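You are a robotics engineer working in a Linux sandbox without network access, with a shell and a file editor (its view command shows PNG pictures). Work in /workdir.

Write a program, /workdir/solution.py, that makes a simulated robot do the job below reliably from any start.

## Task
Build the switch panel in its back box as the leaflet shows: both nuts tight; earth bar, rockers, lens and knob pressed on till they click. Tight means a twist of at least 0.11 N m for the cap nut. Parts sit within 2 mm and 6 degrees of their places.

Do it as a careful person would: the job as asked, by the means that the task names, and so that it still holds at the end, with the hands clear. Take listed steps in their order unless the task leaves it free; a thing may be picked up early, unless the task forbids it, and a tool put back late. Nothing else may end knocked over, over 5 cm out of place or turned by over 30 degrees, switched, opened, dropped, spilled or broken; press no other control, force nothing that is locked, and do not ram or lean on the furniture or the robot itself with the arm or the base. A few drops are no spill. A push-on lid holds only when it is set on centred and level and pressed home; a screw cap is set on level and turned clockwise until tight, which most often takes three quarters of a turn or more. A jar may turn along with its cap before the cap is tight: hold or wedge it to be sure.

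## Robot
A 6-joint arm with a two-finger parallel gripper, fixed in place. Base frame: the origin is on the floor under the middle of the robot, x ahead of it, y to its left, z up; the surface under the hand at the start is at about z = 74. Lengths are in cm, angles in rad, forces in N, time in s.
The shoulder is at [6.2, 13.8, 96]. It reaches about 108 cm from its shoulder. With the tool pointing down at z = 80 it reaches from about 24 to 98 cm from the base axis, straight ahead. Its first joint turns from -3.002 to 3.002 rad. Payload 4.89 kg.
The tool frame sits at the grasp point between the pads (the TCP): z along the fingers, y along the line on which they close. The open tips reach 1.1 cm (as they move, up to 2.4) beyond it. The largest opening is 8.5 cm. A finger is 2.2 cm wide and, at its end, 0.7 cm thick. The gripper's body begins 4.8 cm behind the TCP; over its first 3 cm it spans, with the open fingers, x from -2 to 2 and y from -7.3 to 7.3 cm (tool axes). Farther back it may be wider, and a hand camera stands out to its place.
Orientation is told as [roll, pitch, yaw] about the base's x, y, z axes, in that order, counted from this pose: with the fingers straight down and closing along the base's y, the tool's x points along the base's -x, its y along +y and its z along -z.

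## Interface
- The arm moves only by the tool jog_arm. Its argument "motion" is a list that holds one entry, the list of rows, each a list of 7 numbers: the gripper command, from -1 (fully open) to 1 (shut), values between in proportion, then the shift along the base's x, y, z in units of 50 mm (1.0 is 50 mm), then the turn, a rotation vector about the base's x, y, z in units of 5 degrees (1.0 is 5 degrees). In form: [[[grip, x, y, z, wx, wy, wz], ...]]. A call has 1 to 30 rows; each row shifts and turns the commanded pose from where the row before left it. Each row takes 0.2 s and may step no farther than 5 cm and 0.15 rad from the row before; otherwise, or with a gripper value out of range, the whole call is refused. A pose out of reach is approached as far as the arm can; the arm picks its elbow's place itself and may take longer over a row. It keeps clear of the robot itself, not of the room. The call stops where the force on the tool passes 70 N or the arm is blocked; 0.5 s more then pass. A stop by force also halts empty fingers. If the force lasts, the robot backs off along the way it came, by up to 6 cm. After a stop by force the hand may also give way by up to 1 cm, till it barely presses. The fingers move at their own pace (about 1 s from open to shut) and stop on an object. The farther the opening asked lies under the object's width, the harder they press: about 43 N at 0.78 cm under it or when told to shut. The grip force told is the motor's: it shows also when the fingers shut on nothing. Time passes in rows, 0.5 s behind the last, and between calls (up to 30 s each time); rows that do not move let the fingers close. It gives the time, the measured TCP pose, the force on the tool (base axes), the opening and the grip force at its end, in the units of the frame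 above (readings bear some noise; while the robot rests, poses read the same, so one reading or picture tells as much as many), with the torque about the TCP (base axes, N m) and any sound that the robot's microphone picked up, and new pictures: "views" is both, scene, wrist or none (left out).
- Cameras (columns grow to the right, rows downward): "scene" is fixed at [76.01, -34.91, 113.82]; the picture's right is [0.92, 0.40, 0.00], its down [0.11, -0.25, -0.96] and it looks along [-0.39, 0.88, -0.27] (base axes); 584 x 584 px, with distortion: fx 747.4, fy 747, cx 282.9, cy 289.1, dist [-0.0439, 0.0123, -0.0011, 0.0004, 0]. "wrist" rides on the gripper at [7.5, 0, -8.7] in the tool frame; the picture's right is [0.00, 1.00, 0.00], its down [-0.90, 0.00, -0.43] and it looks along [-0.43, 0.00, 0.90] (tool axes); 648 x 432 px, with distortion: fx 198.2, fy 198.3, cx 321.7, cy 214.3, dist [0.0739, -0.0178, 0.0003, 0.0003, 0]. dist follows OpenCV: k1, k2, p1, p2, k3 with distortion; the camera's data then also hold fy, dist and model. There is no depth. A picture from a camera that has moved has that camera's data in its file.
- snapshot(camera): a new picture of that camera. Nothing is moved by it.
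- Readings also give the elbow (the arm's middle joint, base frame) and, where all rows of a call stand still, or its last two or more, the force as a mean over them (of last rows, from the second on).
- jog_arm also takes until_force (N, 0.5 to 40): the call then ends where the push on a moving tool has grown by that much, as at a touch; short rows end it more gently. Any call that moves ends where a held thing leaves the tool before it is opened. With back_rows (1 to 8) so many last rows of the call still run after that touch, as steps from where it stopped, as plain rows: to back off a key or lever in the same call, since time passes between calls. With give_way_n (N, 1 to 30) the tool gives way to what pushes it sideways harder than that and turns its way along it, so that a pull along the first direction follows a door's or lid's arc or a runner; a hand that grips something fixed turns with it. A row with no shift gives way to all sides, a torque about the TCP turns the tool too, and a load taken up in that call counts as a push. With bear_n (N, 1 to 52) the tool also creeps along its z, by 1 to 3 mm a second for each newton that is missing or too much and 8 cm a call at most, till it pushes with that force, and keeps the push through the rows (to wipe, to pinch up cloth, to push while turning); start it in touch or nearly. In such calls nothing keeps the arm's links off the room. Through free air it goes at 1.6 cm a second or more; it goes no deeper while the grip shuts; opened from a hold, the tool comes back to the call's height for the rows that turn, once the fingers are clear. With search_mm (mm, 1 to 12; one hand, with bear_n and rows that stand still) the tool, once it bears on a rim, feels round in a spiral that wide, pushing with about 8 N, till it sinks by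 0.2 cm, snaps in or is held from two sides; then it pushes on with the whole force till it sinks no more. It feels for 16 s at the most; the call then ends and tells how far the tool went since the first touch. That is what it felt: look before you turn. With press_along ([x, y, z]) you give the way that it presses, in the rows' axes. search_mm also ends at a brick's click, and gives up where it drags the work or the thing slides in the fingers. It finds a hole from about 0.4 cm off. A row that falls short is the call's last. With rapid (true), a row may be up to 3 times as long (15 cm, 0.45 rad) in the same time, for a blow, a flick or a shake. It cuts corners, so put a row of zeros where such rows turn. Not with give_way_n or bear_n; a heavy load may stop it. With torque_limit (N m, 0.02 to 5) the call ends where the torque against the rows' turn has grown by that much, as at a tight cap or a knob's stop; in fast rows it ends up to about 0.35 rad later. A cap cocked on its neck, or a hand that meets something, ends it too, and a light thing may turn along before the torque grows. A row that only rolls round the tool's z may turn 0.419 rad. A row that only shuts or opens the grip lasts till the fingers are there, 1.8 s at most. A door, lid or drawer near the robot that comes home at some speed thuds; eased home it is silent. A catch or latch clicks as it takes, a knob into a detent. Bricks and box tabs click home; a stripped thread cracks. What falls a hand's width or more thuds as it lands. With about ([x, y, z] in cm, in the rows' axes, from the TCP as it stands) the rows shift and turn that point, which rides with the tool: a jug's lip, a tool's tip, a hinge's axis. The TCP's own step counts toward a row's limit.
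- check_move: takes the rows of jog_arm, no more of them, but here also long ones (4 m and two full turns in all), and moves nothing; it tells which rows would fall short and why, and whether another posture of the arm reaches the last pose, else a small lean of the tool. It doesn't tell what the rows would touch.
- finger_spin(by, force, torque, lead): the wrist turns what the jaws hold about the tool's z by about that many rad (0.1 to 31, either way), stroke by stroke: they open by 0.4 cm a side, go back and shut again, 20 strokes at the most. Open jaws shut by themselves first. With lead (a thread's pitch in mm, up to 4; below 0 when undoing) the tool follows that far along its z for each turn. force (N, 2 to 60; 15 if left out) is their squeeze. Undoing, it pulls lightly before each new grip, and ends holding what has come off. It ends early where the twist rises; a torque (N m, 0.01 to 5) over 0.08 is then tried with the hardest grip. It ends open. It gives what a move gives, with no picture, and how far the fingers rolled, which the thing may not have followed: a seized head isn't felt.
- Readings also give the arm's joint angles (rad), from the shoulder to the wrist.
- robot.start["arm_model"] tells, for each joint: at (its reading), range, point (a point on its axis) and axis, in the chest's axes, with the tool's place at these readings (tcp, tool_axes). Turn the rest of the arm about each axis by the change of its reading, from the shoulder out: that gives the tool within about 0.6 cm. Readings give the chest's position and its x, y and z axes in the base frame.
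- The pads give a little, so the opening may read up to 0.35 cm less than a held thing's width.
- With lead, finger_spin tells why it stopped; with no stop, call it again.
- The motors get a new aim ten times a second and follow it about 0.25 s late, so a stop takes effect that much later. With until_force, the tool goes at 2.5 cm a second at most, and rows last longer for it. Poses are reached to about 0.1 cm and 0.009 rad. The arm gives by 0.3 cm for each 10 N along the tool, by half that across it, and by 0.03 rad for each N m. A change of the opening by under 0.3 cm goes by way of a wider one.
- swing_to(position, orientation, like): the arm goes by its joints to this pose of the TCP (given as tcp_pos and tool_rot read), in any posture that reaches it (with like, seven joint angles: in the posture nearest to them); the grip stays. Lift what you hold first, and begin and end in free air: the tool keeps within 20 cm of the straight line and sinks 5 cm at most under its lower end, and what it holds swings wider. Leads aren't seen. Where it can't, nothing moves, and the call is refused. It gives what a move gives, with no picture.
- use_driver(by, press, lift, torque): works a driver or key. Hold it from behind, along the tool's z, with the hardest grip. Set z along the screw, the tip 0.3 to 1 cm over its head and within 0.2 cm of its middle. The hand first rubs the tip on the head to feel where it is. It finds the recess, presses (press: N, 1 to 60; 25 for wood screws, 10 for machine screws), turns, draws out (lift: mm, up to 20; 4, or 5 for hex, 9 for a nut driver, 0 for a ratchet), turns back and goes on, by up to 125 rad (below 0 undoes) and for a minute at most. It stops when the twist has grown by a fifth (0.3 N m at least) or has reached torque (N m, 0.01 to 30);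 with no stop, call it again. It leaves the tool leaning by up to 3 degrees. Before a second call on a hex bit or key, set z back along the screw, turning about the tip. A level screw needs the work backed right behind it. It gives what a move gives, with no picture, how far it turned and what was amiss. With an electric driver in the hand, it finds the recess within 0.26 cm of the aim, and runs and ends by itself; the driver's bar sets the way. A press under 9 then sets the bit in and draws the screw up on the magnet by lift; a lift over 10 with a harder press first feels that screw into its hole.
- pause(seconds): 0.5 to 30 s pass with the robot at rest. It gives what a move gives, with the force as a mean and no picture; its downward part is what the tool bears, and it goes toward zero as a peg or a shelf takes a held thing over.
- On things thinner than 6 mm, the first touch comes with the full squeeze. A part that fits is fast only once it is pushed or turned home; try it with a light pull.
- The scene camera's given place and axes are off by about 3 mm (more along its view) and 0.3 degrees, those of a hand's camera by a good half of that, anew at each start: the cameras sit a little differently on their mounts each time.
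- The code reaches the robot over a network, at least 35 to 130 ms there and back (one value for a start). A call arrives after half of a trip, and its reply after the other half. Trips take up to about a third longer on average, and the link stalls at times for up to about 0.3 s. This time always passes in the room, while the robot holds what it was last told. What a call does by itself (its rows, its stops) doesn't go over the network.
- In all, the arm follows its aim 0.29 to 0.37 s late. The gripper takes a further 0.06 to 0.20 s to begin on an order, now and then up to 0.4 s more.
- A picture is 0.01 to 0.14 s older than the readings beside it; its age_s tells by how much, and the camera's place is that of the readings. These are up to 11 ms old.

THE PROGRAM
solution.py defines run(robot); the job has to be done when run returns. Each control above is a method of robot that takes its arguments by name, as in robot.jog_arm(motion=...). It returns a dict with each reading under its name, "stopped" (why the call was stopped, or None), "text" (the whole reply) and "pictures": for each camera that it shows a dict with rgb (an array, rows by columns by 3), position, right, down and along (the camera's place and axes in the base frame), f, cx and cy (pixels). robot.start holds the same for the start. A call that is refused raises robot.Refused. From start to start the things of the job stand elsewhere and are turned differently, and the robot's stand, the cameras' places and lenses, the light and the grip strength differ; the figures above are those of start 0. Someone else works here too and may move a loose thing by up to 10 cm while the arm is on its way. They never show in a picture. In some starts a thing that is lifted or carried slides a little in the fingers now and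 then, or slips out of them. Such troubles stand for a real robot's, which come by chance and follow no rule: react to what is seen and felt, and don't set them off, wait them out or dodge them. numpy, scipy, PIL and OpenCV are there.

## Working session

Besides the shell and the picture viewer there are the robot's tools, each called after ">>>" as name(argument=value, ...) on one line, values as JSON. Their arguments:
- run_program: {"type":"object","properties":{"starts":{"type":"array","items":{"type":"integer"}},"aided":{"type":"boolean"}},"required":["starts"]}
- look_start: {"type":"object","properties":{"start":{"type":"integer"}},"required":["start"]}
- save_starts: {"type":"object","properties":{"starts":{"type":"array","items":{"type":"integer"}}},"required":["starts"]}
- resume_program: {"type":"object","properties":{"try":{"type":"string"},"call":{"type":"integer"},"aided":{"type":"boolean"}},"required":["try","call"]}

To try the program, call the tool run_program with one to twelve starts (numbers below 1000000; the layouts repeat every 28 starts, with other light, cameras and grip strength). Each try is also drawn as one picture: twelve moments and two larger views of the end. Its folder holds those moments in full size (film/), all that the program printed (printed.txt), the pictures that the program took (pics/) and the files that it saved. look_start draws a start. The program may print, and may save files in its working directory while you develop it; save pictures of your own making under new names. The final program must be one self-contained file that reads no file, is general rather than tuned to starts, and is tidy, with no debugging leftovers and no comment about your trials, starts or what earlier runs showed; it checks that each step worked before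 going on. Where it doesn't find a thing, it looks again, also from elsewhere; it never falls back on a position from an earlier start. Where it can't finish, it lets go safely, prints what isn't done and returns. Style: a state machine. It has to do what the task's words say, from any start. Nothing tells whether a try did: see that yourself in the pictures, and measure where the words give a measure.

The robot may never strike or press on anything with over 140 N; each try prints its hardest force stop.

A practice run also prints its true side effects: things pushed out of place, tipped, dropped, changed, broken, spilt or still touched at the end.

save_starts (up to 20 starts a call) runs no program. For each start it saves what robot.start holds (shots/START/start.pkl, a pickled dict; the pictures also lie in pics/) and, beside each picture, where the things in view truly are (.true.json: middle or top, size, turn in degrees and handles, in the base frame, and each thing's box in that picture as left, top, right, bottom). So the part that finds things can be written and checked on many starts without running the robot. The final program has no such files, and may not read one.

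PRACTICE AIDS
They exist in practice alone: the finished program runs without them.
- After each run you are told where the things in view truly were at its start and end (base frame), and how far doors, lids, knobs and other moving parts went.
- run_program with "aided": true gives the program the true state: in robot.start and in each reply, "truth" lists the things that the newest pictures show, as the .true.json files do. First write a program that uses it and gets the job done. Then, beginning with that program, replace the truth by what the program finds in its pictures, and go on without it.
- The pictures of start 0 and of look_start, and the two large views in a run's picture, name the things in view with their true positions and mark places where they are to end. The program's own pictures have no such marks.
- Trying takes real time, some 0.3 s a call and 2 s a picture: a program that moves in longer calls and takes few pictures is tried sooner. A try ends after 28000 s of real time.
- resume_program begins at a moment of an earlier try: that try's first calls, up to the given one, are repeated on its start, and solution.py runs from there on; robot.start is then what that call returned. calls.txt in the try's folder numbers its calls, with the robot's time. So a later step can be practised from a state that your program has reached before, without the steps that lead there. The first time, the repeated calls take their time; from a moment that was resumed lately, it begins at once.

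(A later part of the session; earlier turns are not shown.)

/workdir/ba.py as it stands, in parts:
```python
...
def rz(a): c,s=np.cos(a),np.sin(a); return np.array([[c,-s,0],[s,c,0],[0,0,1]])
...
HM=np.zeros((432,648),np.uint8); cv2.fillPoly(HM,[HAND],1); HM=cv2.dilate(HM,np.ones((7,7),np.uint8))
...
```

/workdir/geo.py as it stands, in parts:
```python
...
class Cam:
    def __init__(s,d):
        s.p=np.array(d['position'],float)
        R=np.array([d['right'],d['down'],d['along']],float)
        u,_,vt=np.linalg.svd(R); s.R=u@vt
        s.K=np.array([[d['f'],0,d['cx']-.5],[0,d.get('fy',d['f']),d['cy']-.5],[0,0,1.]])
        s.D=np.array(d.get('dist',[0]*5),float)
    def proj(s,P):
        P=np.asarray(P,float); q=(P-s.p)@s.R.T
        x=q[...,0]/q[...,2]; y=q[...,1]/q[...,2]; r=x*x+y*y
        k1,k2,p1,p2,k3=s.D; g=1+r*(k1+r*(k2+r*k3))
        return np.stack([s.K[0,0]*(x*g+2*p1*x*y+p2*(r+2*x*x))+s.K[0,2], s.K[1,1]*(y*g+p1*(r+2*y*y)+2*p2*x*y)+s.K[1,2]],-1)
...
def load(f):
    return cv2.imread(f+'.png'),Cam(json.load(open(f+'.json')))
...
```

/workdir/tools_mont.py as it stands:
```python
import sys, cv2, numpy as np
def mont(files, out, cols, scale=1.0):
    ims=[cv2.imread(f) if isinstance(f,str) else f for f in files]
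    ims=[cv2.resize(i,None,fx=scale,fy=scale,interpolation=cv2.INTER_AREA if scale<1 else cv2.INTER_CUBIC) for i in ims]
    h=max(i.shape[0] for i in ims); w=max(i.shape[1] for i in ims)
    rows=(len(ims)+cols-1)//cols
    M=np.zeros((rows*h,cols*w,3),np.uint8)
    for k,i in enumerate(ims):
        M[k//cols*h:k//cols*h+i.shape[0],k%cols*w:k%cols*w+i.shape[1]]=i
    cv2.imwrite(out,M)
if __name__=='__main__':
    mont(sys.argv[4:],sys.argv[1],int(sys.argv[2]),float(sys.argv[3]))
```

View /workdir/tmp/m.png

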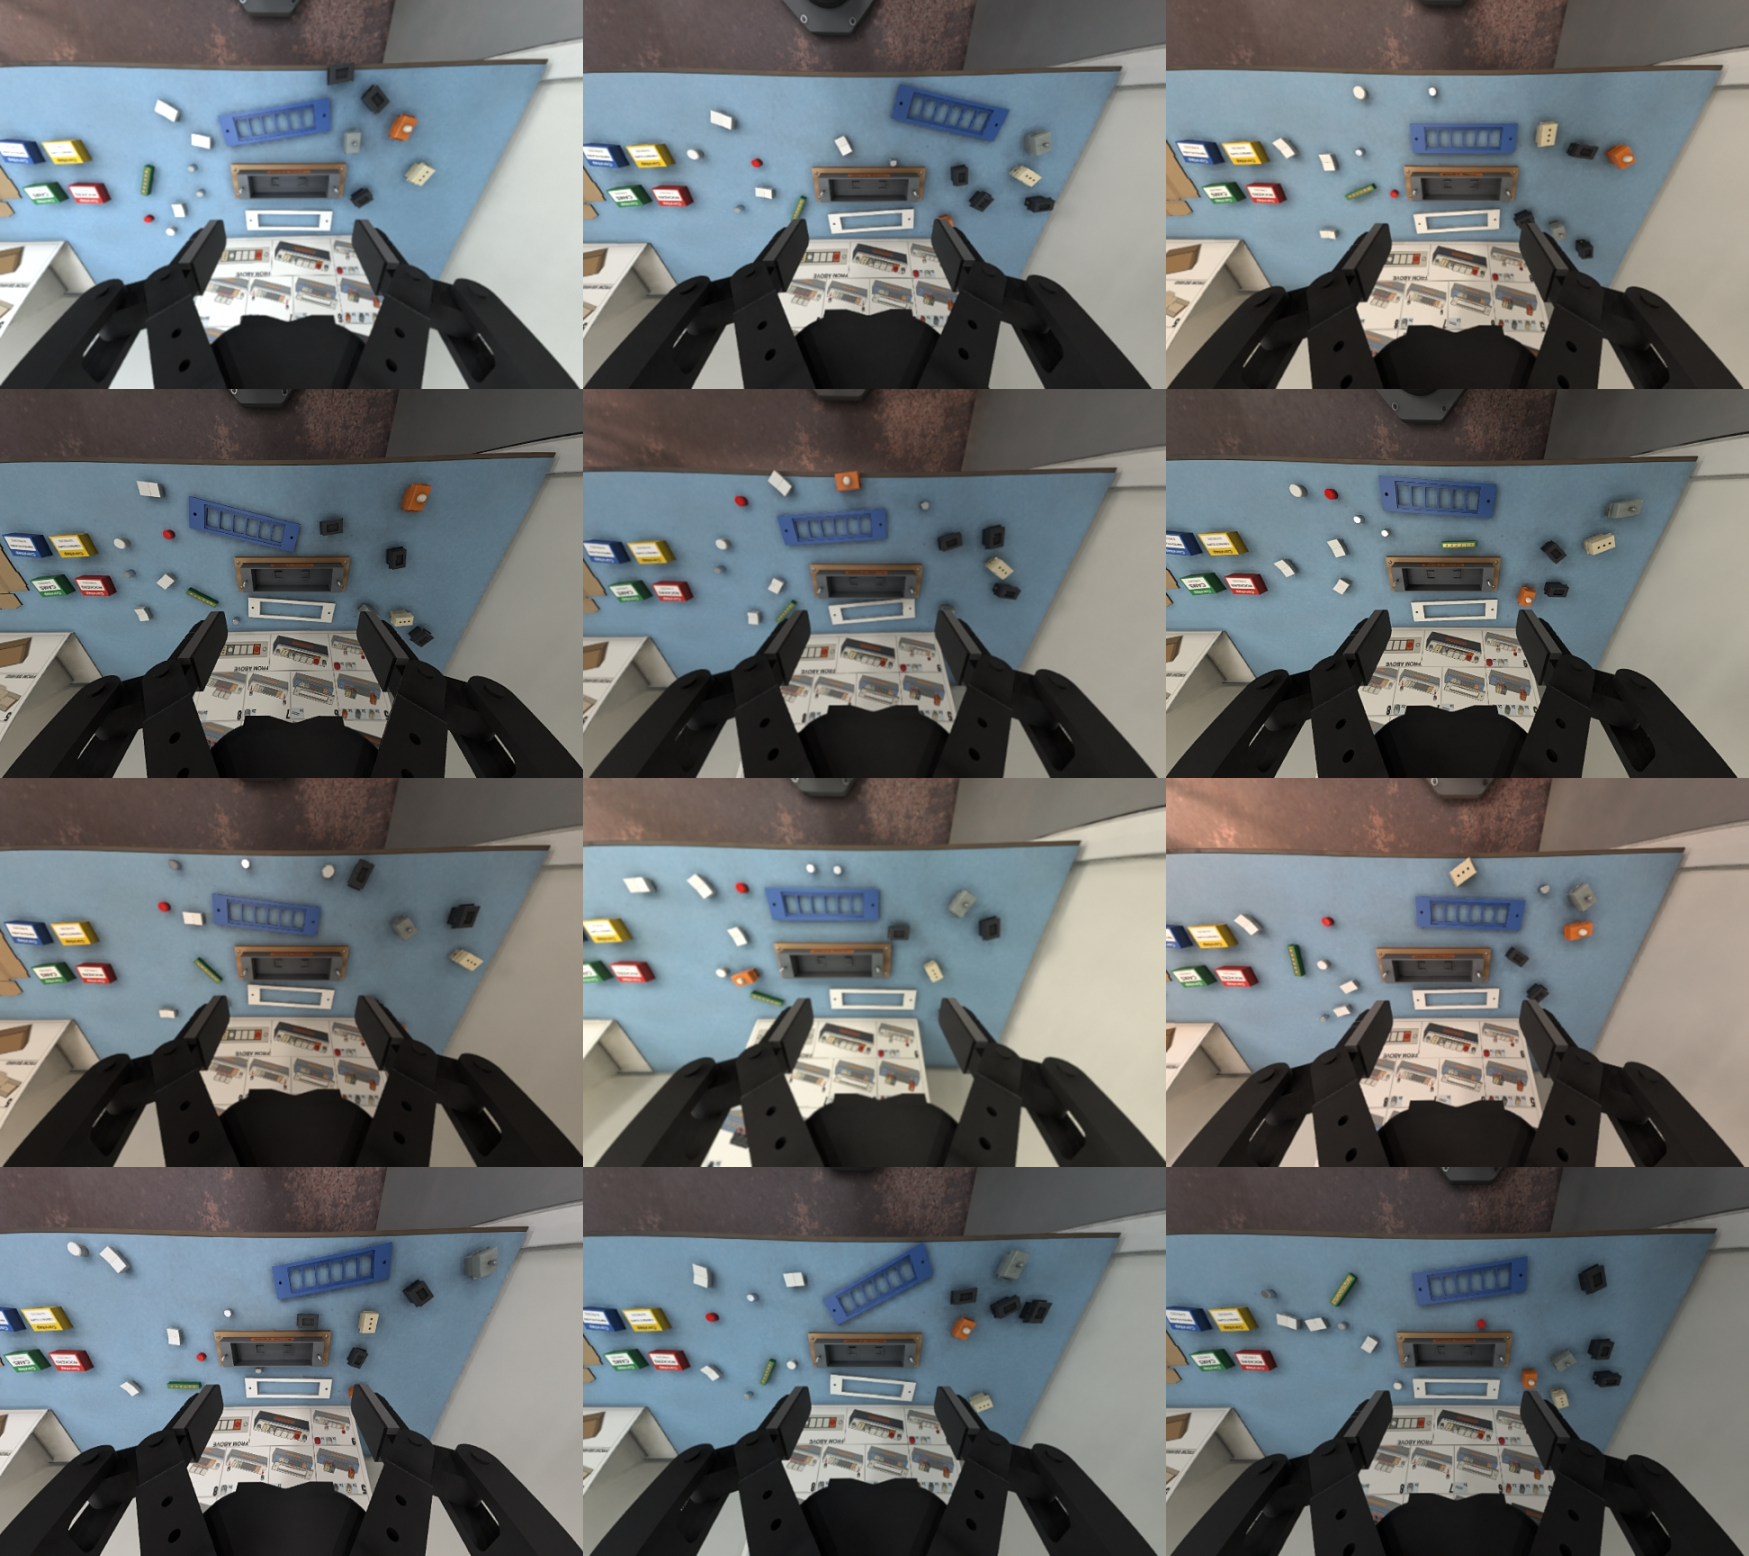

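```bash
cd /workdir; cat > tmp/col.py <<'E'
import sys; sys.path.insert(0,'.')
from geo import *; import glob,collections
from ba import HM,rz
pts={'switch module':[(0,1.5,3.4),(0,-1.5,3.4),(.95,0,3.4),(-.95,0,3.4)],'lamp module':[(0,1.3,3.4),(0,-1.3,3.4)],'dimmer module':[(0,1.3,3.4),(0,-1.3,3.4)],'outlet module':[(.7,.5,3.4),(-.7,.5,3.4),(.7,-.5,3.4)],
'rocker':[(0,.8,1.35),(0,-.8,1.35)],'cap nut':[(0,0,1.6)],'lamp lens':[(0,0,1.3)],'dimmer knob':[(0,0,1.5)],'earth bar':[(1,.5,1.4),(-1,-.5,1.4),(1,-.5,1.4)],'module grid':[(8.7,1.5,.8),(-8.7,1.5,.8),(8.7,-1.5,.8)],'cover plate':[(8.7,1.5,.8),(-8.7,1.5,.8),(8.7,-1.5,.8)]}
D=collections.defaultdict(list)
for s in (2,3,5,8,14,15,19,20,22,23,25,26):
    T=json.load(open(glob.glob('shots/%d/pics/000_scene.true.json'%s)[0]))
    T=T if isinstance(T,list) else T['things']
    tc=[]
    for f in sorted(glob.glob('runs/008_start%d/pics/*_wrist.png'%s))[1:8]:
        im,c=load(f[:-4]); I=im[...,::-1].astype(float)
        b=np.log((I[...,2]+4)/(I[...,0]+4)); m=(b>.2)&(b<.9)&(I[...,1]>50)&(HM==0); t=np.median(I[m],0); tc.append(t.astype(int).tolist())
        for p in T:
            for q in pts.get(p['name'],[]):
                W=rz(np.radians(p['yaw']))@q+[*p['centre'][:2],74]; d=c.R@(W-c.p); uv=c.proj(W)
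                if np.hypot(*d[:2])<.8*d[2] and (uv>5).all() and uv[0]<640 and uv[1]<425 and not HM[int(uv[1]),int(uv[0])]:
                    v=I[int(uv[1]+.5),int(uv[0]+.5)]; D[p['name']].append((s,*v,*np.log((v+4)/(t+4))))
    print(s,tc[::2])
for k,v in D.items():
    v=np.array(v); l=v[:,4:]; F=np.c_[l[:,1],l[:,0]-l[:,1],l[:,2]-l[:,1]]
    print(k,len(v),np.percentile(F,[5,25,50,75,95],axis=0).T.round(2).tolist())
print({p['name'] for p in T})
E
python3 tmp/col.py
```

```text
2 [[130, 163, 190], [115, 147, 170], [113, 143, 166], [105, 134, 155]]
3 [[120, 147, 166], [89, 111, 127], [101, 125, 142], [83, 103, 117]]
5 [[121, 142, 155], [101, 119, 129], [112, 132, 143], [93, 110, 121]]
8 [[91, 112, 125], [94, 116, 130], [85, 104, 116], [83, 102, 114]]
14 [[96, 118, 134], [92, 114, 129], [94, 115, 131], [85, 105, 118]]
15 [[106, 128, 139], [92, 111, 122], [104, 125, 136], [89, 107, 116]]
19 [[98, 114, 124], [90, 106, 114], [91, 105, 114], [87, 102, 112]]
20 [[124, 151, 164], [110, 135, 146], [113, 137, 148], [104, 128, 138]]
22 [[112, 128, 140], [107, 123, 134], [106, 122, 133], [107, 123, 135]]
23 [[127, 151, 170], [113, 136, 153], [120, 144, 163], [104, 127, 146]]
25 [[103, 130, 149], [91, 116, 134], [104, 132, 152], [92, 117, 136]]
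26 [[91, 112, 127], [90, 110, 126], [86, 107, 121], [76, 95, 108]]
module grid 74 [[-0.61, -0.53, -0.39, -0.23, -0.14], [-0.22, -0.18, -0.11, -0.05, -0.02], [0.24, 0.28, 0.32, 0.36, 0.38]]
lamp module 64 [[-0.46, -0.38, -0.23, -0.13, -0.03], [0.7, 0.74, 0.78, 0.81, 0.84], [-0.98, -0.93, -0.85, -0.69, -0.56]]
switch module 399 [[-1.39, -1.08, -0.97, -0.76, -0.43], [0.07, 0.16, 0.19, 0.2, 0.22], [-0.15, -0.13, -0.11, -0.09, -0.03]]
dimmer module 52 [[-0.28, -0.15, -0.05, 0.03, 0.11], [0.15, 0.16, 0.17, 0.17, 0.18], [-0.2, -0.19, -0.17, -0.17, -0.16]]
outlet module 97 [[0.16, 0.28, 0.33, 0.39, 0.42], [0.24, 0.25, 0.26, 0.27, 0.27], [-0.35, -0.33, -0.31, -0.3, -0.28]]
cover plate 156 [[0.32, 0.41, 0.48, 0.53, 0.59], [0.2, 0.21, 0.22, 0.23, 0.24], [-0.18, -0.17, -0.17, -0.16, -0.14]]
earth bar 132 [[-0.4, -0.19, -0.09, 0.01, 0.16], [-0.25, -0.09, 0.02, 0.17, 0.31], [-0.71, -0.63, -0.54, -0.39, -0.13]]
cap nut 52 [[-0.04, 0.14, 0.26, 0.48, 0.68], [0.15, 0.18, 0.19, 0.2, 0.21], [-0.17, -0.15, -0.13, -0.11, -0.08]]
rocker 159 [[0.33, 0.4, 0.46, 0.52, 0.6], [0.2, 0.21, 0.21, 0.22, 0.23], [-0.18, -0.17, -0.16, -0.16, -0.14]]
lamp lens 27 [[-1.44, -1.19, -0.93, -0.85, -0.32], [1.0, 1.34, 1.52, 1.66, 1.85], [-0.28, -0.23, -0.2, -0.16, -0.1]]
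dimmer knob 20 [[0.37, 0.43, 0.44, 0.52, 0.59], [0.2, 0.21, 0.21, 0.22, 0.22], [-0.17, -0.17, -0.16, -0.15, -0.14]]
{'dimmer module', 'earth bar', 'lamp module', 'rocker', 'switch module', 'lamp lens', 'cap nut', 'outlet module', 'dimmer knob', 'module grid', 'cover plate'}
```

```bash
mkdir -p /workdir/src; cd /workdir; cat > src/a_head.py <<'E'
"""Builds the switch panel in its back box, part by part, as the leaflet shows.

Lengths are in cm, angles in rad, forces in N. Poses are 4 x 4 matrices in the base frame.
A part's own frame has its origin in the middle of its underside and z up.
"""
from dataclasses import dataclass, field

import cv2
import numpy as np
from scipy.spatial.transform import Rotation

TABLE = 74.0
UP = np.array([0.0, 0.0, 1.0])


# ---------------------------------------------------------------- geometry

def turn(vector):
    return Rotation.from_rotvec(vector).as_matrix()


def turn_between(start, end):
    return Rotation.from_matrix(end[:3, :3] @ start[:3, :3].T).as_rotvec()


def frame(position=(0, 0, 0), rotation=np.eye(3)):
    pose = np.eye(4)
    pose[:3, :3], pose[:3, 3] = rotation, position
    return pose


def flat(x, y, z=0.0, yaw=0.0):
    return frame((x, y, z), turn(UP * yaw))


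def raised(pose, height):
    return flat(0, 0, height) @ pose


def inverse(pose):
    return frame(-pose[:3, :3].T @ pose[:3, 3], pose[:3, :3].T)


def apply(pose, points):
    return np.asarray(points, float) @ pose[:3, :3].T + pose[:3, 3]


def nudge(step):
    """The pose of a small shift (first three numbers) and turn (last three)."""
    return frame(step[:3], turn(step[3:6]))


def heading(pose):
    return np.arctan2(pose[1, 0], pose[0, 0])


def apart(one, other):
    return np.linalg.norm(one[:2, 3] - other[:2, 3])


def wrap(angle, period=2 * np.pi):
    return (angle + period / 2) % period - period / 2


def block(half_x, half_y, low, high, x=0.0, y=0.0):
    return [[x - half_x, y - half_y, low], [x + half_x, y + half_y, high]]


def crosses(blocks, points, eye, margin=0.0):
    """Which of the sight lines from the points to the eye pass through a block."""
    way = eye - points
    way = np.where(abs(way) < 1e-9, 1e-9, way)
    hit = np.zeros(len(points), bool)
    for low, high in np.asarray(blocks, float).reshape(-1, 2, 3):
        a, b = (low - margin - points) / way, (high + margin - points) / way
        hit |= np.minimum(a, b).max(1).clip(0) < np.maximum(a, b).min(1).clip(None, 1)
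    return hit


# ---------------------------------------------------------------- the hand

OPEN = 8.5
HAND_DOWN = np.diag([-1.0, 1.0, -1.0])


def tool_pose(position, yaw, tilt=0.0):
    """Fingers down, closing along the turned y; a tilt swings them toward the turned x."""
    return frame(position, turn(UP * yaw) @ turn([0, -tilt, 0]) @ HAND_DOWN)


def tip_length(width):
    """How far the finger tips reach beyond the TCP at an opening."""
    return np.sqrt(5.75 ** 2 - (min(width, OPEN) / 2 - 0.57) ** 2) - 3.3


def finger_blocks(width):
    """The fingers and their links as blocks in the tool frame."""
    tip, half = tip_length(width), width / 2
    blocks = [block(1.95, half + 3.2, -9.0, tip - 3.9)]
    for side in (-1, 1):
        for wide, thick, back, front in ((1.1, 0.8, 0.5, 0.0), (1.1, 1.45, 3.0, 0.5), (1.95, 2.2, 3.9, 3.0)):
            blocks.append(block(wide, thick / 2, tip - back, tip - front, y=side * (half + thick / 2)))
    return blocks


BODY_BLOCKS = [block(4.0, 4.5, -30.0, -7.8), block(5.25, 4.5, -13.0, -6.5, x=5.25),
               block(3.5, 3.0, -12.0, -7.5, x=-3.5)]

E
cat > src/b_parts.py <<'E'

# ---------------------------------------------------------------- the parts

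class Shape:
    """A thing's edges, for fitting to pictures, and its solid blocks and rods."""

    def __init__(self):
        self.points, self.tangents = np.zeros((0, 3)), np.zeros((0, 3))
        self.blocks, self.rods = [], []

    def _add(self, points, tangents):
        self.points = np.vstack([self.points, points])
        self.tangents = np.vstack([self.tangents, np.broadcast_to(tangents, points.shape)])
        return self

    def line(self, start, end):
        start, way = np.array(start, float), np.subtract(end, start)
        length = np.linalg.norm(way)
        count = int(np.clip(length / 0.3, 2, 24))
        return self._add(start + np.outer(np.arange(1, count + 1) / (count + 1), way), way / length)

    def rectangle(self, half_x, half_y, z, x=0.0):
        for side in (-1, 1):
            self.line((x - half_x, side * half_y, z), (x + half_x, side * half_y, z))
            self.line((x + side * half_x, -half_y, z), (x + side * half_x, half_y, z))
        return self

    def circle(self, radius, z, x=0.0, y=0.0):
        angle = np.linspace(0, 2 * np.pi, int(6 + 16 * radius), endpoint=False)
        outward = np.c_[np.cos(angle), np.sin(angle), 0 * angle]
        return self._add(outward * radius + (x, y, z), np.cross(UP, outward))

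    def posts(self, half_x, half_y, low, high):
        for x in (-half_x, half_x):
            for y in (-half_y, half_y):
                self.line((x, y, low), (x, y, high))
        return self

    def solid(self, half_x, half_y, low, high, x=0.0, y=0.0):
        self.blocks.append(block(half_x, half_y, low, high, x, y))
        return self

    def cuboid(self, half_x, half_y, low, high):
        self.rectangle(half_x, half_y, low).rectangle(half_x, half_y, high)
        return self.posts(half_x, half_y, low, high).solid(half_x, half_y, low, high)

    def walls(self, half_x, half_y, inner_x, inner_y, low, high):
        self.rectangle(half_x, half_y, high).rectangle(inner_x, inner_y, high)
        for side in (-1, 1):
            self.solid(half_x, (half_y - inner_y) / 2, low, high, y=side * (half_y + inner_y) / 2)
            self.solid((half_x - inner_x) / 2, half_y, low, high, x=side * (half_x + inner_x) / 2)
        return self

    def rod(self, radius, low, high, x=0.0):
        self.rods.append((x, radius, low, high))
        return self

    def bounds(self):
        return self.blocks + [block(radius, radius, low, high, x) for x, radius, low, high in self.rods]

    def edges(self, eye):
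        """Points and tangents of the edges that the shape itself does not hide from the eye."""
        points, tangents = [self.points], [self.tangents]
        for x, radius, low, high in self.rods:
            way = eye[:2] - (x, 0)
            spread = np.arccos(radius / max(np.linalg.norm(way), 1.01 * radius))
            heights = np.arange(low + 0.15, high - 0.1, 0.3)
            for angle in np.arctan2(way[1], way[0]) + np.array([-spread, spread]):
                points.append(np.outer(heights, UP) + (x + radius * np.cos(angle), radius * np.sin(angle), 0))
                tangents.append(np.outer(np.ones(len(heights)), UP))
        points, tangents = np.vstack(points), np.vstack(tangents)
        shown = ~self.hides(points, eye, -0.02)
        return points[shown], tangents[shown]

    def hides(self, points, eye, margin):
        hidden = crosses(self.blocks, points, eye, margin)
        way = eye - points + 1e-9
        for x, radius, low, high in self.rods:
            a, b = (low - margin - points[:, 2]) / way[:, 2], (high + margin - points[:, 2]) / way[:, 2]
            first, last = np.minimum(a, b).clip(0), np.maximum(a, b).clip(None, 1)
            offset = points[:, :2] - (x, 0)
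            nearest = np.clip(-(offset * way[:, :2]).sum(1) / (way[:, :2] ** 2).sum(1), first, last)
            gap = np.linalg.norm(offset + nearest[:, None] * way[:, :2], axis=1)
            hidden |= (first < last) & (gap < radius + margin)
        return hidden


STUD = 9.6
PITCH = 2.6


def box_shape():
    shape = Shape().rectangle(12.5, 4.09, 1.2).solid(12.5, 4.09, 0.0, 0.8)
    shape.walls(10.67, 2.9, 8.42, 2.61, 0.0, 4.0).rectangle(10.67, 2.9, 1.2)
    for x in (-STUD, STUD):
        shape.rod(0.235, 4.0, 6.45, x)
    return shape


def plate_shape(window_y, bays=0):
    shape = Shape().walls(10.69, 2.89, 7.855, window_y, 0.0, 0.8)
    shape.circle(0.295, 0.8, -STUD).circle(0.295, 0.8, STUD)
    for bay in range(bays):
        shape.rectangle(1.107, 1.652, 0.49, x=(bay - 2.5) * PITCH)
    return shape


def module_shape():
    shape = Shape().rectangle(1.23, 1.87, 3.4).posts(1.23, 1.87, 1.9, 3.4).solid(1.23, 1.87, 1.8, 3.4)
    shape.rectangle(1.24, 2.21, 1.86).solid(1.24, 2.21, 1.8, 1.9)
    return shape.rectangle(1.01, 1.6, 0.0).posts(1.01, 1.6, 0.0, 1.8).solid(1.01, 1.6, 0.0, 1.8)


def rocker_shape():
    shape = Shape().rectangle(1.096, 1.69, 0.44).posts(1.096, 1.69, 0.44, 1.46)
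    for side in (-1, 1):
        shape.line((-1.096, side * 1.69, 1.46), (1.096, side * 1.69, 1.46))
        for end in (-1, 1):
            shape.line((side * 1.096, end * 1.69, 1.46), (side * 1.096, 0, 1.26))
    return shape.solid(1.096, 1.69, 0.44, 1.26).solid(0.6, 1.03, 0.0, 0.44)


def cap_shape(radius, shoulder, top_radius, top):
    shape = Shape().rod(radius, 0.0, shoulder).rod(top_radius, shoulder, top)
    return shape.circle(radius, 0.0).circle(radius, shoulder).circle(top_radius, top)


@dataclass(eq=False)
class Kind:
    """A sort of part. It is fitted with the fingers closing along its y."""
    name: str
    shape: Shape
    colours: tuple          # of its top face
    face: tuple             # half length, half width and height of that face
    hole: tuple = (0, 0)    # half sizes of the face's middle, which has another colour
    round: bool = False
    width: float = 0.0      # between the fingers
    tips: float = 0.0       # height of the finger tips over its underside
    seat: float = 0.0       # height of its underside over the table when it is home
    entry: float = 0.0      # that height where it first meets its place
    slots: tuple = (0.0,)   # its places along the box
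    clicks: bool = False


def module_kind(name, shape, colour, slots, hole=(0, 0)):
    return Kind(name, shape, (colour,), (1.23, 1.87, 3.4), hole, width=3.8, tips=2.3, seat=2.7, entry=4.8,
                slots=slots)


SWITCH_SLOTS = (-1.5 * PITCH, -0.5 * PITCH, 0.5 * PITCH)
BOX = Kind('back box', box_shape(), ('black', 'grey'), (10.67, 2.9, 4.0))
BAR = Kind('earth bar', Shape().cuboid(3.6, 0.63, 0.0, 1.42).rectangle(3.3, 0.35, 1.42), ('green', 'brass'),
           (3.6, 0.63, 1.42), width=1.3, tips=0.45, seat=0.8, entry=1.6, clicks=True)
GRID = Kind('grid', plate_shape(2.28, bays=6), ('blue',), (10.69, 2.89, 0.8), (7.6, 1.9),
            width=5.8, tips=0.15, seat=4.0, entry=6.5)
SWITCH = module_kind('switch', module_shape().rectangle(0.68, 1.09, 3.4), 'black', SWITCH_SLOTS)
OUTLET = module_kind('outlet', module_shape().circle(0.2, 3.4, y=-0.95).circle(0.2, 3.4).circle(0.2, 3.4, y=0.95),
                     'cream', (2.5 * PITCH,), (0.3, 1.2))
DIMMER = module_kind('dimmer', module_shape().rod(0.3, 3.4, 4.4).circle(0.3, 3.4), 'grey', (1.5 * PITCH,), (0.6, 0.6))
LAMP = module_kind('lamp', module_shape().rod(0.58, 3.4, 4.1).circle(0.58, 3.4), 'orange', (-2.5 * PITCH,), (0.8, 0.8))
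COVER = Kind('cover', plate_shape(1.99), ('white',), (10.69, 2.89, 0.8), (7.85, 1.99),
             width=5.8, tips=0.15, seat=4.8, entry=6.5)
NUT = Kind('cap nut', cap_shape(0.745, 1.41, 0.6, 1.62), ('white', 'grey'), (0.68, 0.68, 1.55), round=True,
           width=1.5, tips=0.8, seat=5.6, entry=6.5, slots=(-STUD, STUD))
ROCKER = Kind('rocker', rocker_shape(), ('white',), (1.1, 1.69, 1.36), width=3.4, tips=0.6, seat=5.7, entry=6.1,
              slots=SWITCH_SLOTS, clicks=True)
KNOB = Kind('knob', cap_shape(1.0, 1.35, 0.88, 1.52), ('white',), (0.97, 0.97, 1.4), round=True,
            width=2.0, tips=0.4, seat=6.1, entry=7.1, slots=DIMMER.slots, clicks=True)
LENS = Kind('lens', cap_shape(0.89, 1.04, 0.69, 1.3), ('red',), (0.86, 0.86, 1.1), round=True,
            width=1.8, tips=0.3, seat=6.1, entry=6.95, slots=LAMP.slots, clicks=True)

LEAFLET = (BAR, GRID, SWITCH, OUTLET, DIMMER, LAMP, COVER, NUT, ROCKER, KNOB, LENS)
PLAINEST_FIRST = (GRID, COVER, LAMP, OUTLET, SWITCH, DIMMER, BAR, ROCKER, LENS, KNOB, NUT)


@dataclass(eq=False)
class Thing:
    kind: Kind
    pose: np.ndarray
    score: float = 0.0

E
cat > src/c_view.py <<'E'

# ---------------------------------------------------------------- pictures

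# Log brightness, log red/green and log blue/green against the bench top, then the spread of
# the brightness and that of the tint.
COLOURS = {
    'bench': (-0.10, 0.00, 0.00, 0.35, 0.06),
    'white': (0.48, 0.21, -0.17, 0.16, 0.06),
    'cream': (0.25, 0.26, -0.31, 0.25, 0.05),
    'grey': (-0.10, 0.18, -0.16, 0.22, 0.06),
    'black': (-1.10, 0.19, -0.12, 0.40, 0.09),
    'blue': (-0.45, -0.11, 0.32, 0.40, 0.11),
    'orange': (-0.30, 0.80, -0.85, 0.40, 0.17),
    'red': (-1.00, 1.45, -0.20, 0.50, 0.33),
    'green': (-0.35, -0.25, -0.45, 0.40, 0.18),
    'brass': (0.15, 0.22, -0.70, 0.30, 0.14),
    'wood': (-0.15, 0.52, -0.55, 0.35, 0.11),
}


def sample(image, pixels, how=cv2.INTER_LINEAR):
    """The image's values at a two-dimensional array of pixel positions."""
    return cv2.remap(image, pixels.astype(np.float32), None, how)


class View:
    """A picture with its camera. The mount is a correction of the camera's given pose."""

    def __init__(self, picture, tool=None, width=OPEN, mount=np.eye(4)):
        self.image = np.asarray(picture['rgb'], np.float32)[..., :3]
        axes = Rotation.from_matrix(np.array([picture[axis] for axis in ('right', 'down', 'along')], float).T)
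        self.given = frame(picture['position'], axes.as_matrix())
        self.pose = self.given @ mount
        self.focal = np.array([picture['f'], picture.get('fy', picture['f'])], float)
        self.centre = np.array([picture['cx'], picture['cy']], float) - 0.5
        self.distortion = np.array(picture.get('dist', np.zeros(5)), float)
        self.tool, self.width = tool, width
        self._colours = None

    @property
    def eye(self):
        return self.pose[:3, 3]

    def project(self, points, pose=None):
        """Pixel positions of points; those far outside the field of view get a position off the picture."""
        local = apply(inverse(self.pose if pose is None else pose), points)
        depth = np.maximum(local[..., 2], 1e-3)
        x, y = local[..., 0] / depth, local[..., 1] / depth
        square = x * x + y * y
        k1, k2, p1, p2, k3 = self.distortion
        gain = 1 + square * (k1 + square * (k2 + square * k3))
        bent = np.stack([x * gain + 2 * p1 * x * y + p2 * (square + 2 * x * x),
                         y * gain + 2 * p2 * x * y + p1 * (square + 2 * y * y)], -1)
        return np.where(square[..., None] < 3.2, bent * self.focal + self.centre, -100.0)

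    def shows(self, points):
        """Which of the points are in the picture and not behind the hand."""
        pixels = self.project(points)
        shown = ((pixels > 4) & (pixels < np.array(self.image.shape[1::-1]) - 5)).all(1)
        if self.tool is not None:
            back = inverse(self.tool)
            shown[shown] = ~crosses(finger_blocks(self.width), apply(back, points[shown]), apply(back, self.eye), 0.12)
        return shown

    def colour(self, *names):
        """For each pixel, the chance that it has one of these colours."""
        if self._colours is None:
            self._colours = self._sort_colours()
        return sum(self._colours[name].astype(np.float32) for name in names) / 255

    def _sort_colours(self):
        red, green, blue = np.log(cv2.GaussianBlur(self.image, (0, 0), 0.6) + 4).transpose(2, 0, 1)
        warm, cool = red - green, blue - green
        bench = (warm < -0.05) & (cool > 0) & (cool - warm > 0.14) & (cool - warm < 0.62) & (green > 3.9)
        if bench.sum() < 200:
            return {name: np.zeros(green.shape, np.uint8) for name in COLOURS}
        counts, warms, cools = np.histogram2d(warm[bench], cool[bench], 50, [[-0.5, 0], [0, 0.5]])
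        row, column = np.unravel_index(cv2.GaussianBlur(counts, (0, 0), 2).argmax(), counts.shape)
        warm, cool = warm - float(warms[row]) - 0.005, cool - float(cools[column]) - 0.005
        bench = ((np.hypot(warm, cool) < 0.06) & (green > 3.7)).astype(np.float32)

        def spread(image):
            return cv2.resize(cv2.GaussianBlur(cv2.resize(image, (40, 30), interpolation=cv2.INTER_AREA), (0, 0), 3),
                              image.shape[::-1])

        bright = green - (spread(green * bench) + 0.02 * np.median(green[bench > 0])) / (spread(bench) + 0.02)
        distance = np.array([((bright - level) / light) ** 2 + ((warm - a) ** 2 + (cool - b) ** 2) / tint ** 2
                             for level, a, b, light, tint in COLOURS.values()], np.float32)
        chance = np.exp(-0.5 * (distance - distance.min(0).clip(None, 16)).clip(None, 60))
        chance *= 255 / chance.sum(0).clip(1)
        return dict(zip(COLOURS, chance.astype(np.uint8)))

    def covered_by(self, things, margin=0.1):
        """A mask of the pixels that these things take up."""
        mask = np.zeros(self.image.shape[:2], np.uint8)
        for thing in things:
            for low, high in thing.kind.shape.bounds():
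                cuts = np.linspace(low[0] - margin, high[0] + margin, 2 + int((high[0] - low[0]) / 5))
                for ends in zip(cuts, cuts[1:]):
                    corners = [(x, y, z) for x in ends for y in (low[1] - margin, high[1] + margin)
                               for z in (low[2], high[2])]
                    pixels = self.project(apply(thing.pose, corners))
                    if pixels.min() > -100:
                        cv2.fillConvexPoly(mask, cv2.convexHull(pixels.round().astype(np.int32)), 1)
        return mask

    def edge_offsets(self, pixels, normals, reach):
        """How far along each normal the nearest clear edge lies, and how strong it is."""
        steps = np.arange(-reach - 1, reach + 1.01, 0.25)
        across = pixels[:, None] + steps[None, :, None] * normals[:, None]
        along = (normals[:, ::-1] * (-1, 1))[:, None]
        profile = sum(sample(self.image, across + side * along, cv2.INTER_CUBIC) for side in (-1, 0, 1)) / 3
        slope = np.linalg.norm(profile[:, 4:] - profile[:, :-4], axis=2)
        steps, middle = steps[3:-3], slope[:, 1:-1]
        peaks = np.where((middle >= slope[:, :-2]) & (middle > slope[:, 2:]), middle * np.exp(-(steps / reach) ** 2), 0)
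        best, rows = peaks.argmax(1), np.arange(len(pixels))
        before, top, after = (slope[rows, best + k] for k in range(3))
        shift = 0.125 * (before - after) / np.minimum(before - 2 * top + after, -1e-6)
        return steps[best] + shift.clip(-0.25, 0.25), np.where(peaks.max(1) > 0, top, 0)

E
cat > build.sh <<'E'
#!/bin/bash
cd /workdir; cat src/[a-z]_*.py > sol.py
E
chmod +x build.sh; ./build.sh
cat > dev.py <<'E'
import json,glob,pickle,cv2,numpy as np,time
import sol
from sol import *
from tools_mont import mont
CAM_IN_TOOL=None
def pic(f):
    d=json.load(open(f+'.json')); d['rgb']=cv2.imread(f+'.png')[...,::-1].copy(); return d
def mount_nominal(s):
    st=pickle.load(open('shots/%d/start.pkl'%(s%28),'rb')); v=View(st['pictures']['wrist'])
    T=frame(st['tcp_pos'],Rotation.from_euler('xyz',st['tool_rot']).as_matrix()@HAND_DOWN); return inverse(T)@v.given
def view(f,s,width=8.5,mount=np.eye(4)):
    v=View(pic(f),None,width,mount); v.tool=v.given@inverse(mount_nominal(s)); return v
def survey_files(s): return [f[:-4] for f in sorted(glob.glob('runs/008_start%d/pics/*_wrist.png'%s))][1:]
SS=(2,3,5,8,14,15,19,20,22,23,25,26)
NAMES={'dimmer module':DIMMER,'earth bar':BAR,'lamp module':LAMP,'rocker':ROCKER,'switch module':SWITCH,'lamp lens':LENS,'cap nut':NUT,'outlet module':OUTLET,'dimmer knob':KNOB,'module grid':GRID,'cover plate':COVER}
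def things(T): return [Thing(NAMES[t['name']],flat(*t['centre'][:2],t['foot_top_z'][0],np.radians(t['yaw']))) for t in T]
def truth(s):
    out=[]
    for c in ('scene','wrist'):
        T=json.load(open('shots/%d/pics/000_%s.true.json'%(s,c))); T=T if isinstance(T,list) else T['things']
        for t in things(T):
            if not any(apart(t.pose,o.pose)<.2 for o in out): out.append(t)
    return out
PAL=dict(bench=(90,140,190),white=(255,255,255),cream=(255,240,120),grey=(130,130,130),black=(0,0,0),blue=(0,0,255),orange=(255,130,0),red=(255,0,0),green=(0,180,0),brass=(150,255,0),wood=(140,80,20))
def labels(v):
    o=sum(v.colour(n)[...,None]*np.array(c) for n,c in PAL.items())+(1-v.colour(*PAL))[...,None].clip(0)*np.array((255,0,255))
    return o[...,::-1].clip(0,255).astype(np.uint8)
def bgr(v): return v.image[...,::-1].astype(np.uint8).copy()
E
cat > tmp/t1.py <<'E'
import sys; sys.path.insert(0,'.')
from dev import *
o=[]
for s in (8,20,19):
    v=view(survey_files(s)[2],s); t=time.time(); L=labels(v); print(time.time()-t); o+=[L[:300],bgr(v)[:300]]
    st=pickle.load(open('shots/%d/start.pkl'%s,'rb')); v=View(st['pictures']['scene']); o.append(labels(v)[200:500])
mont(o,'tmp/m.png',3,1); print(st['pictures']['wrist'].keys(), st.keys()); print([len(truth(s)) for s in range(28)]); print(np.array([mount_nominal(s)[:3,3] for s in range(28)]).std(0))
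E
python3 tmp/t1.py
```

```text
0.27958059310913086
0.19124150276184082
0.19674277305603027
dict_keys(['position', 'right', 'down', 'along', 'f', 'cx', 'cy', 'fy', 'dist', 'model', 'age_s', 'rgb']) dict_keys(['stopped', 'text', 't', 'tcp_pos', 'tool_rot', 'ft_force', 'wrist_torque', 'width', 'grasp_force', 'joint angles', 'elbow', 'chest position', 'chest axes', 'pictures', 'arm_model'])
[16, 16, 16, 16, 16, 16, 16, 16, 16, 16, 16, 16, 16, 15, 16, 16, 16, 16, 16, 16, 16, 16, 16, 16, 16, 16, 16, 16]
[0.02756852 0.03269773 0.01575961]
```

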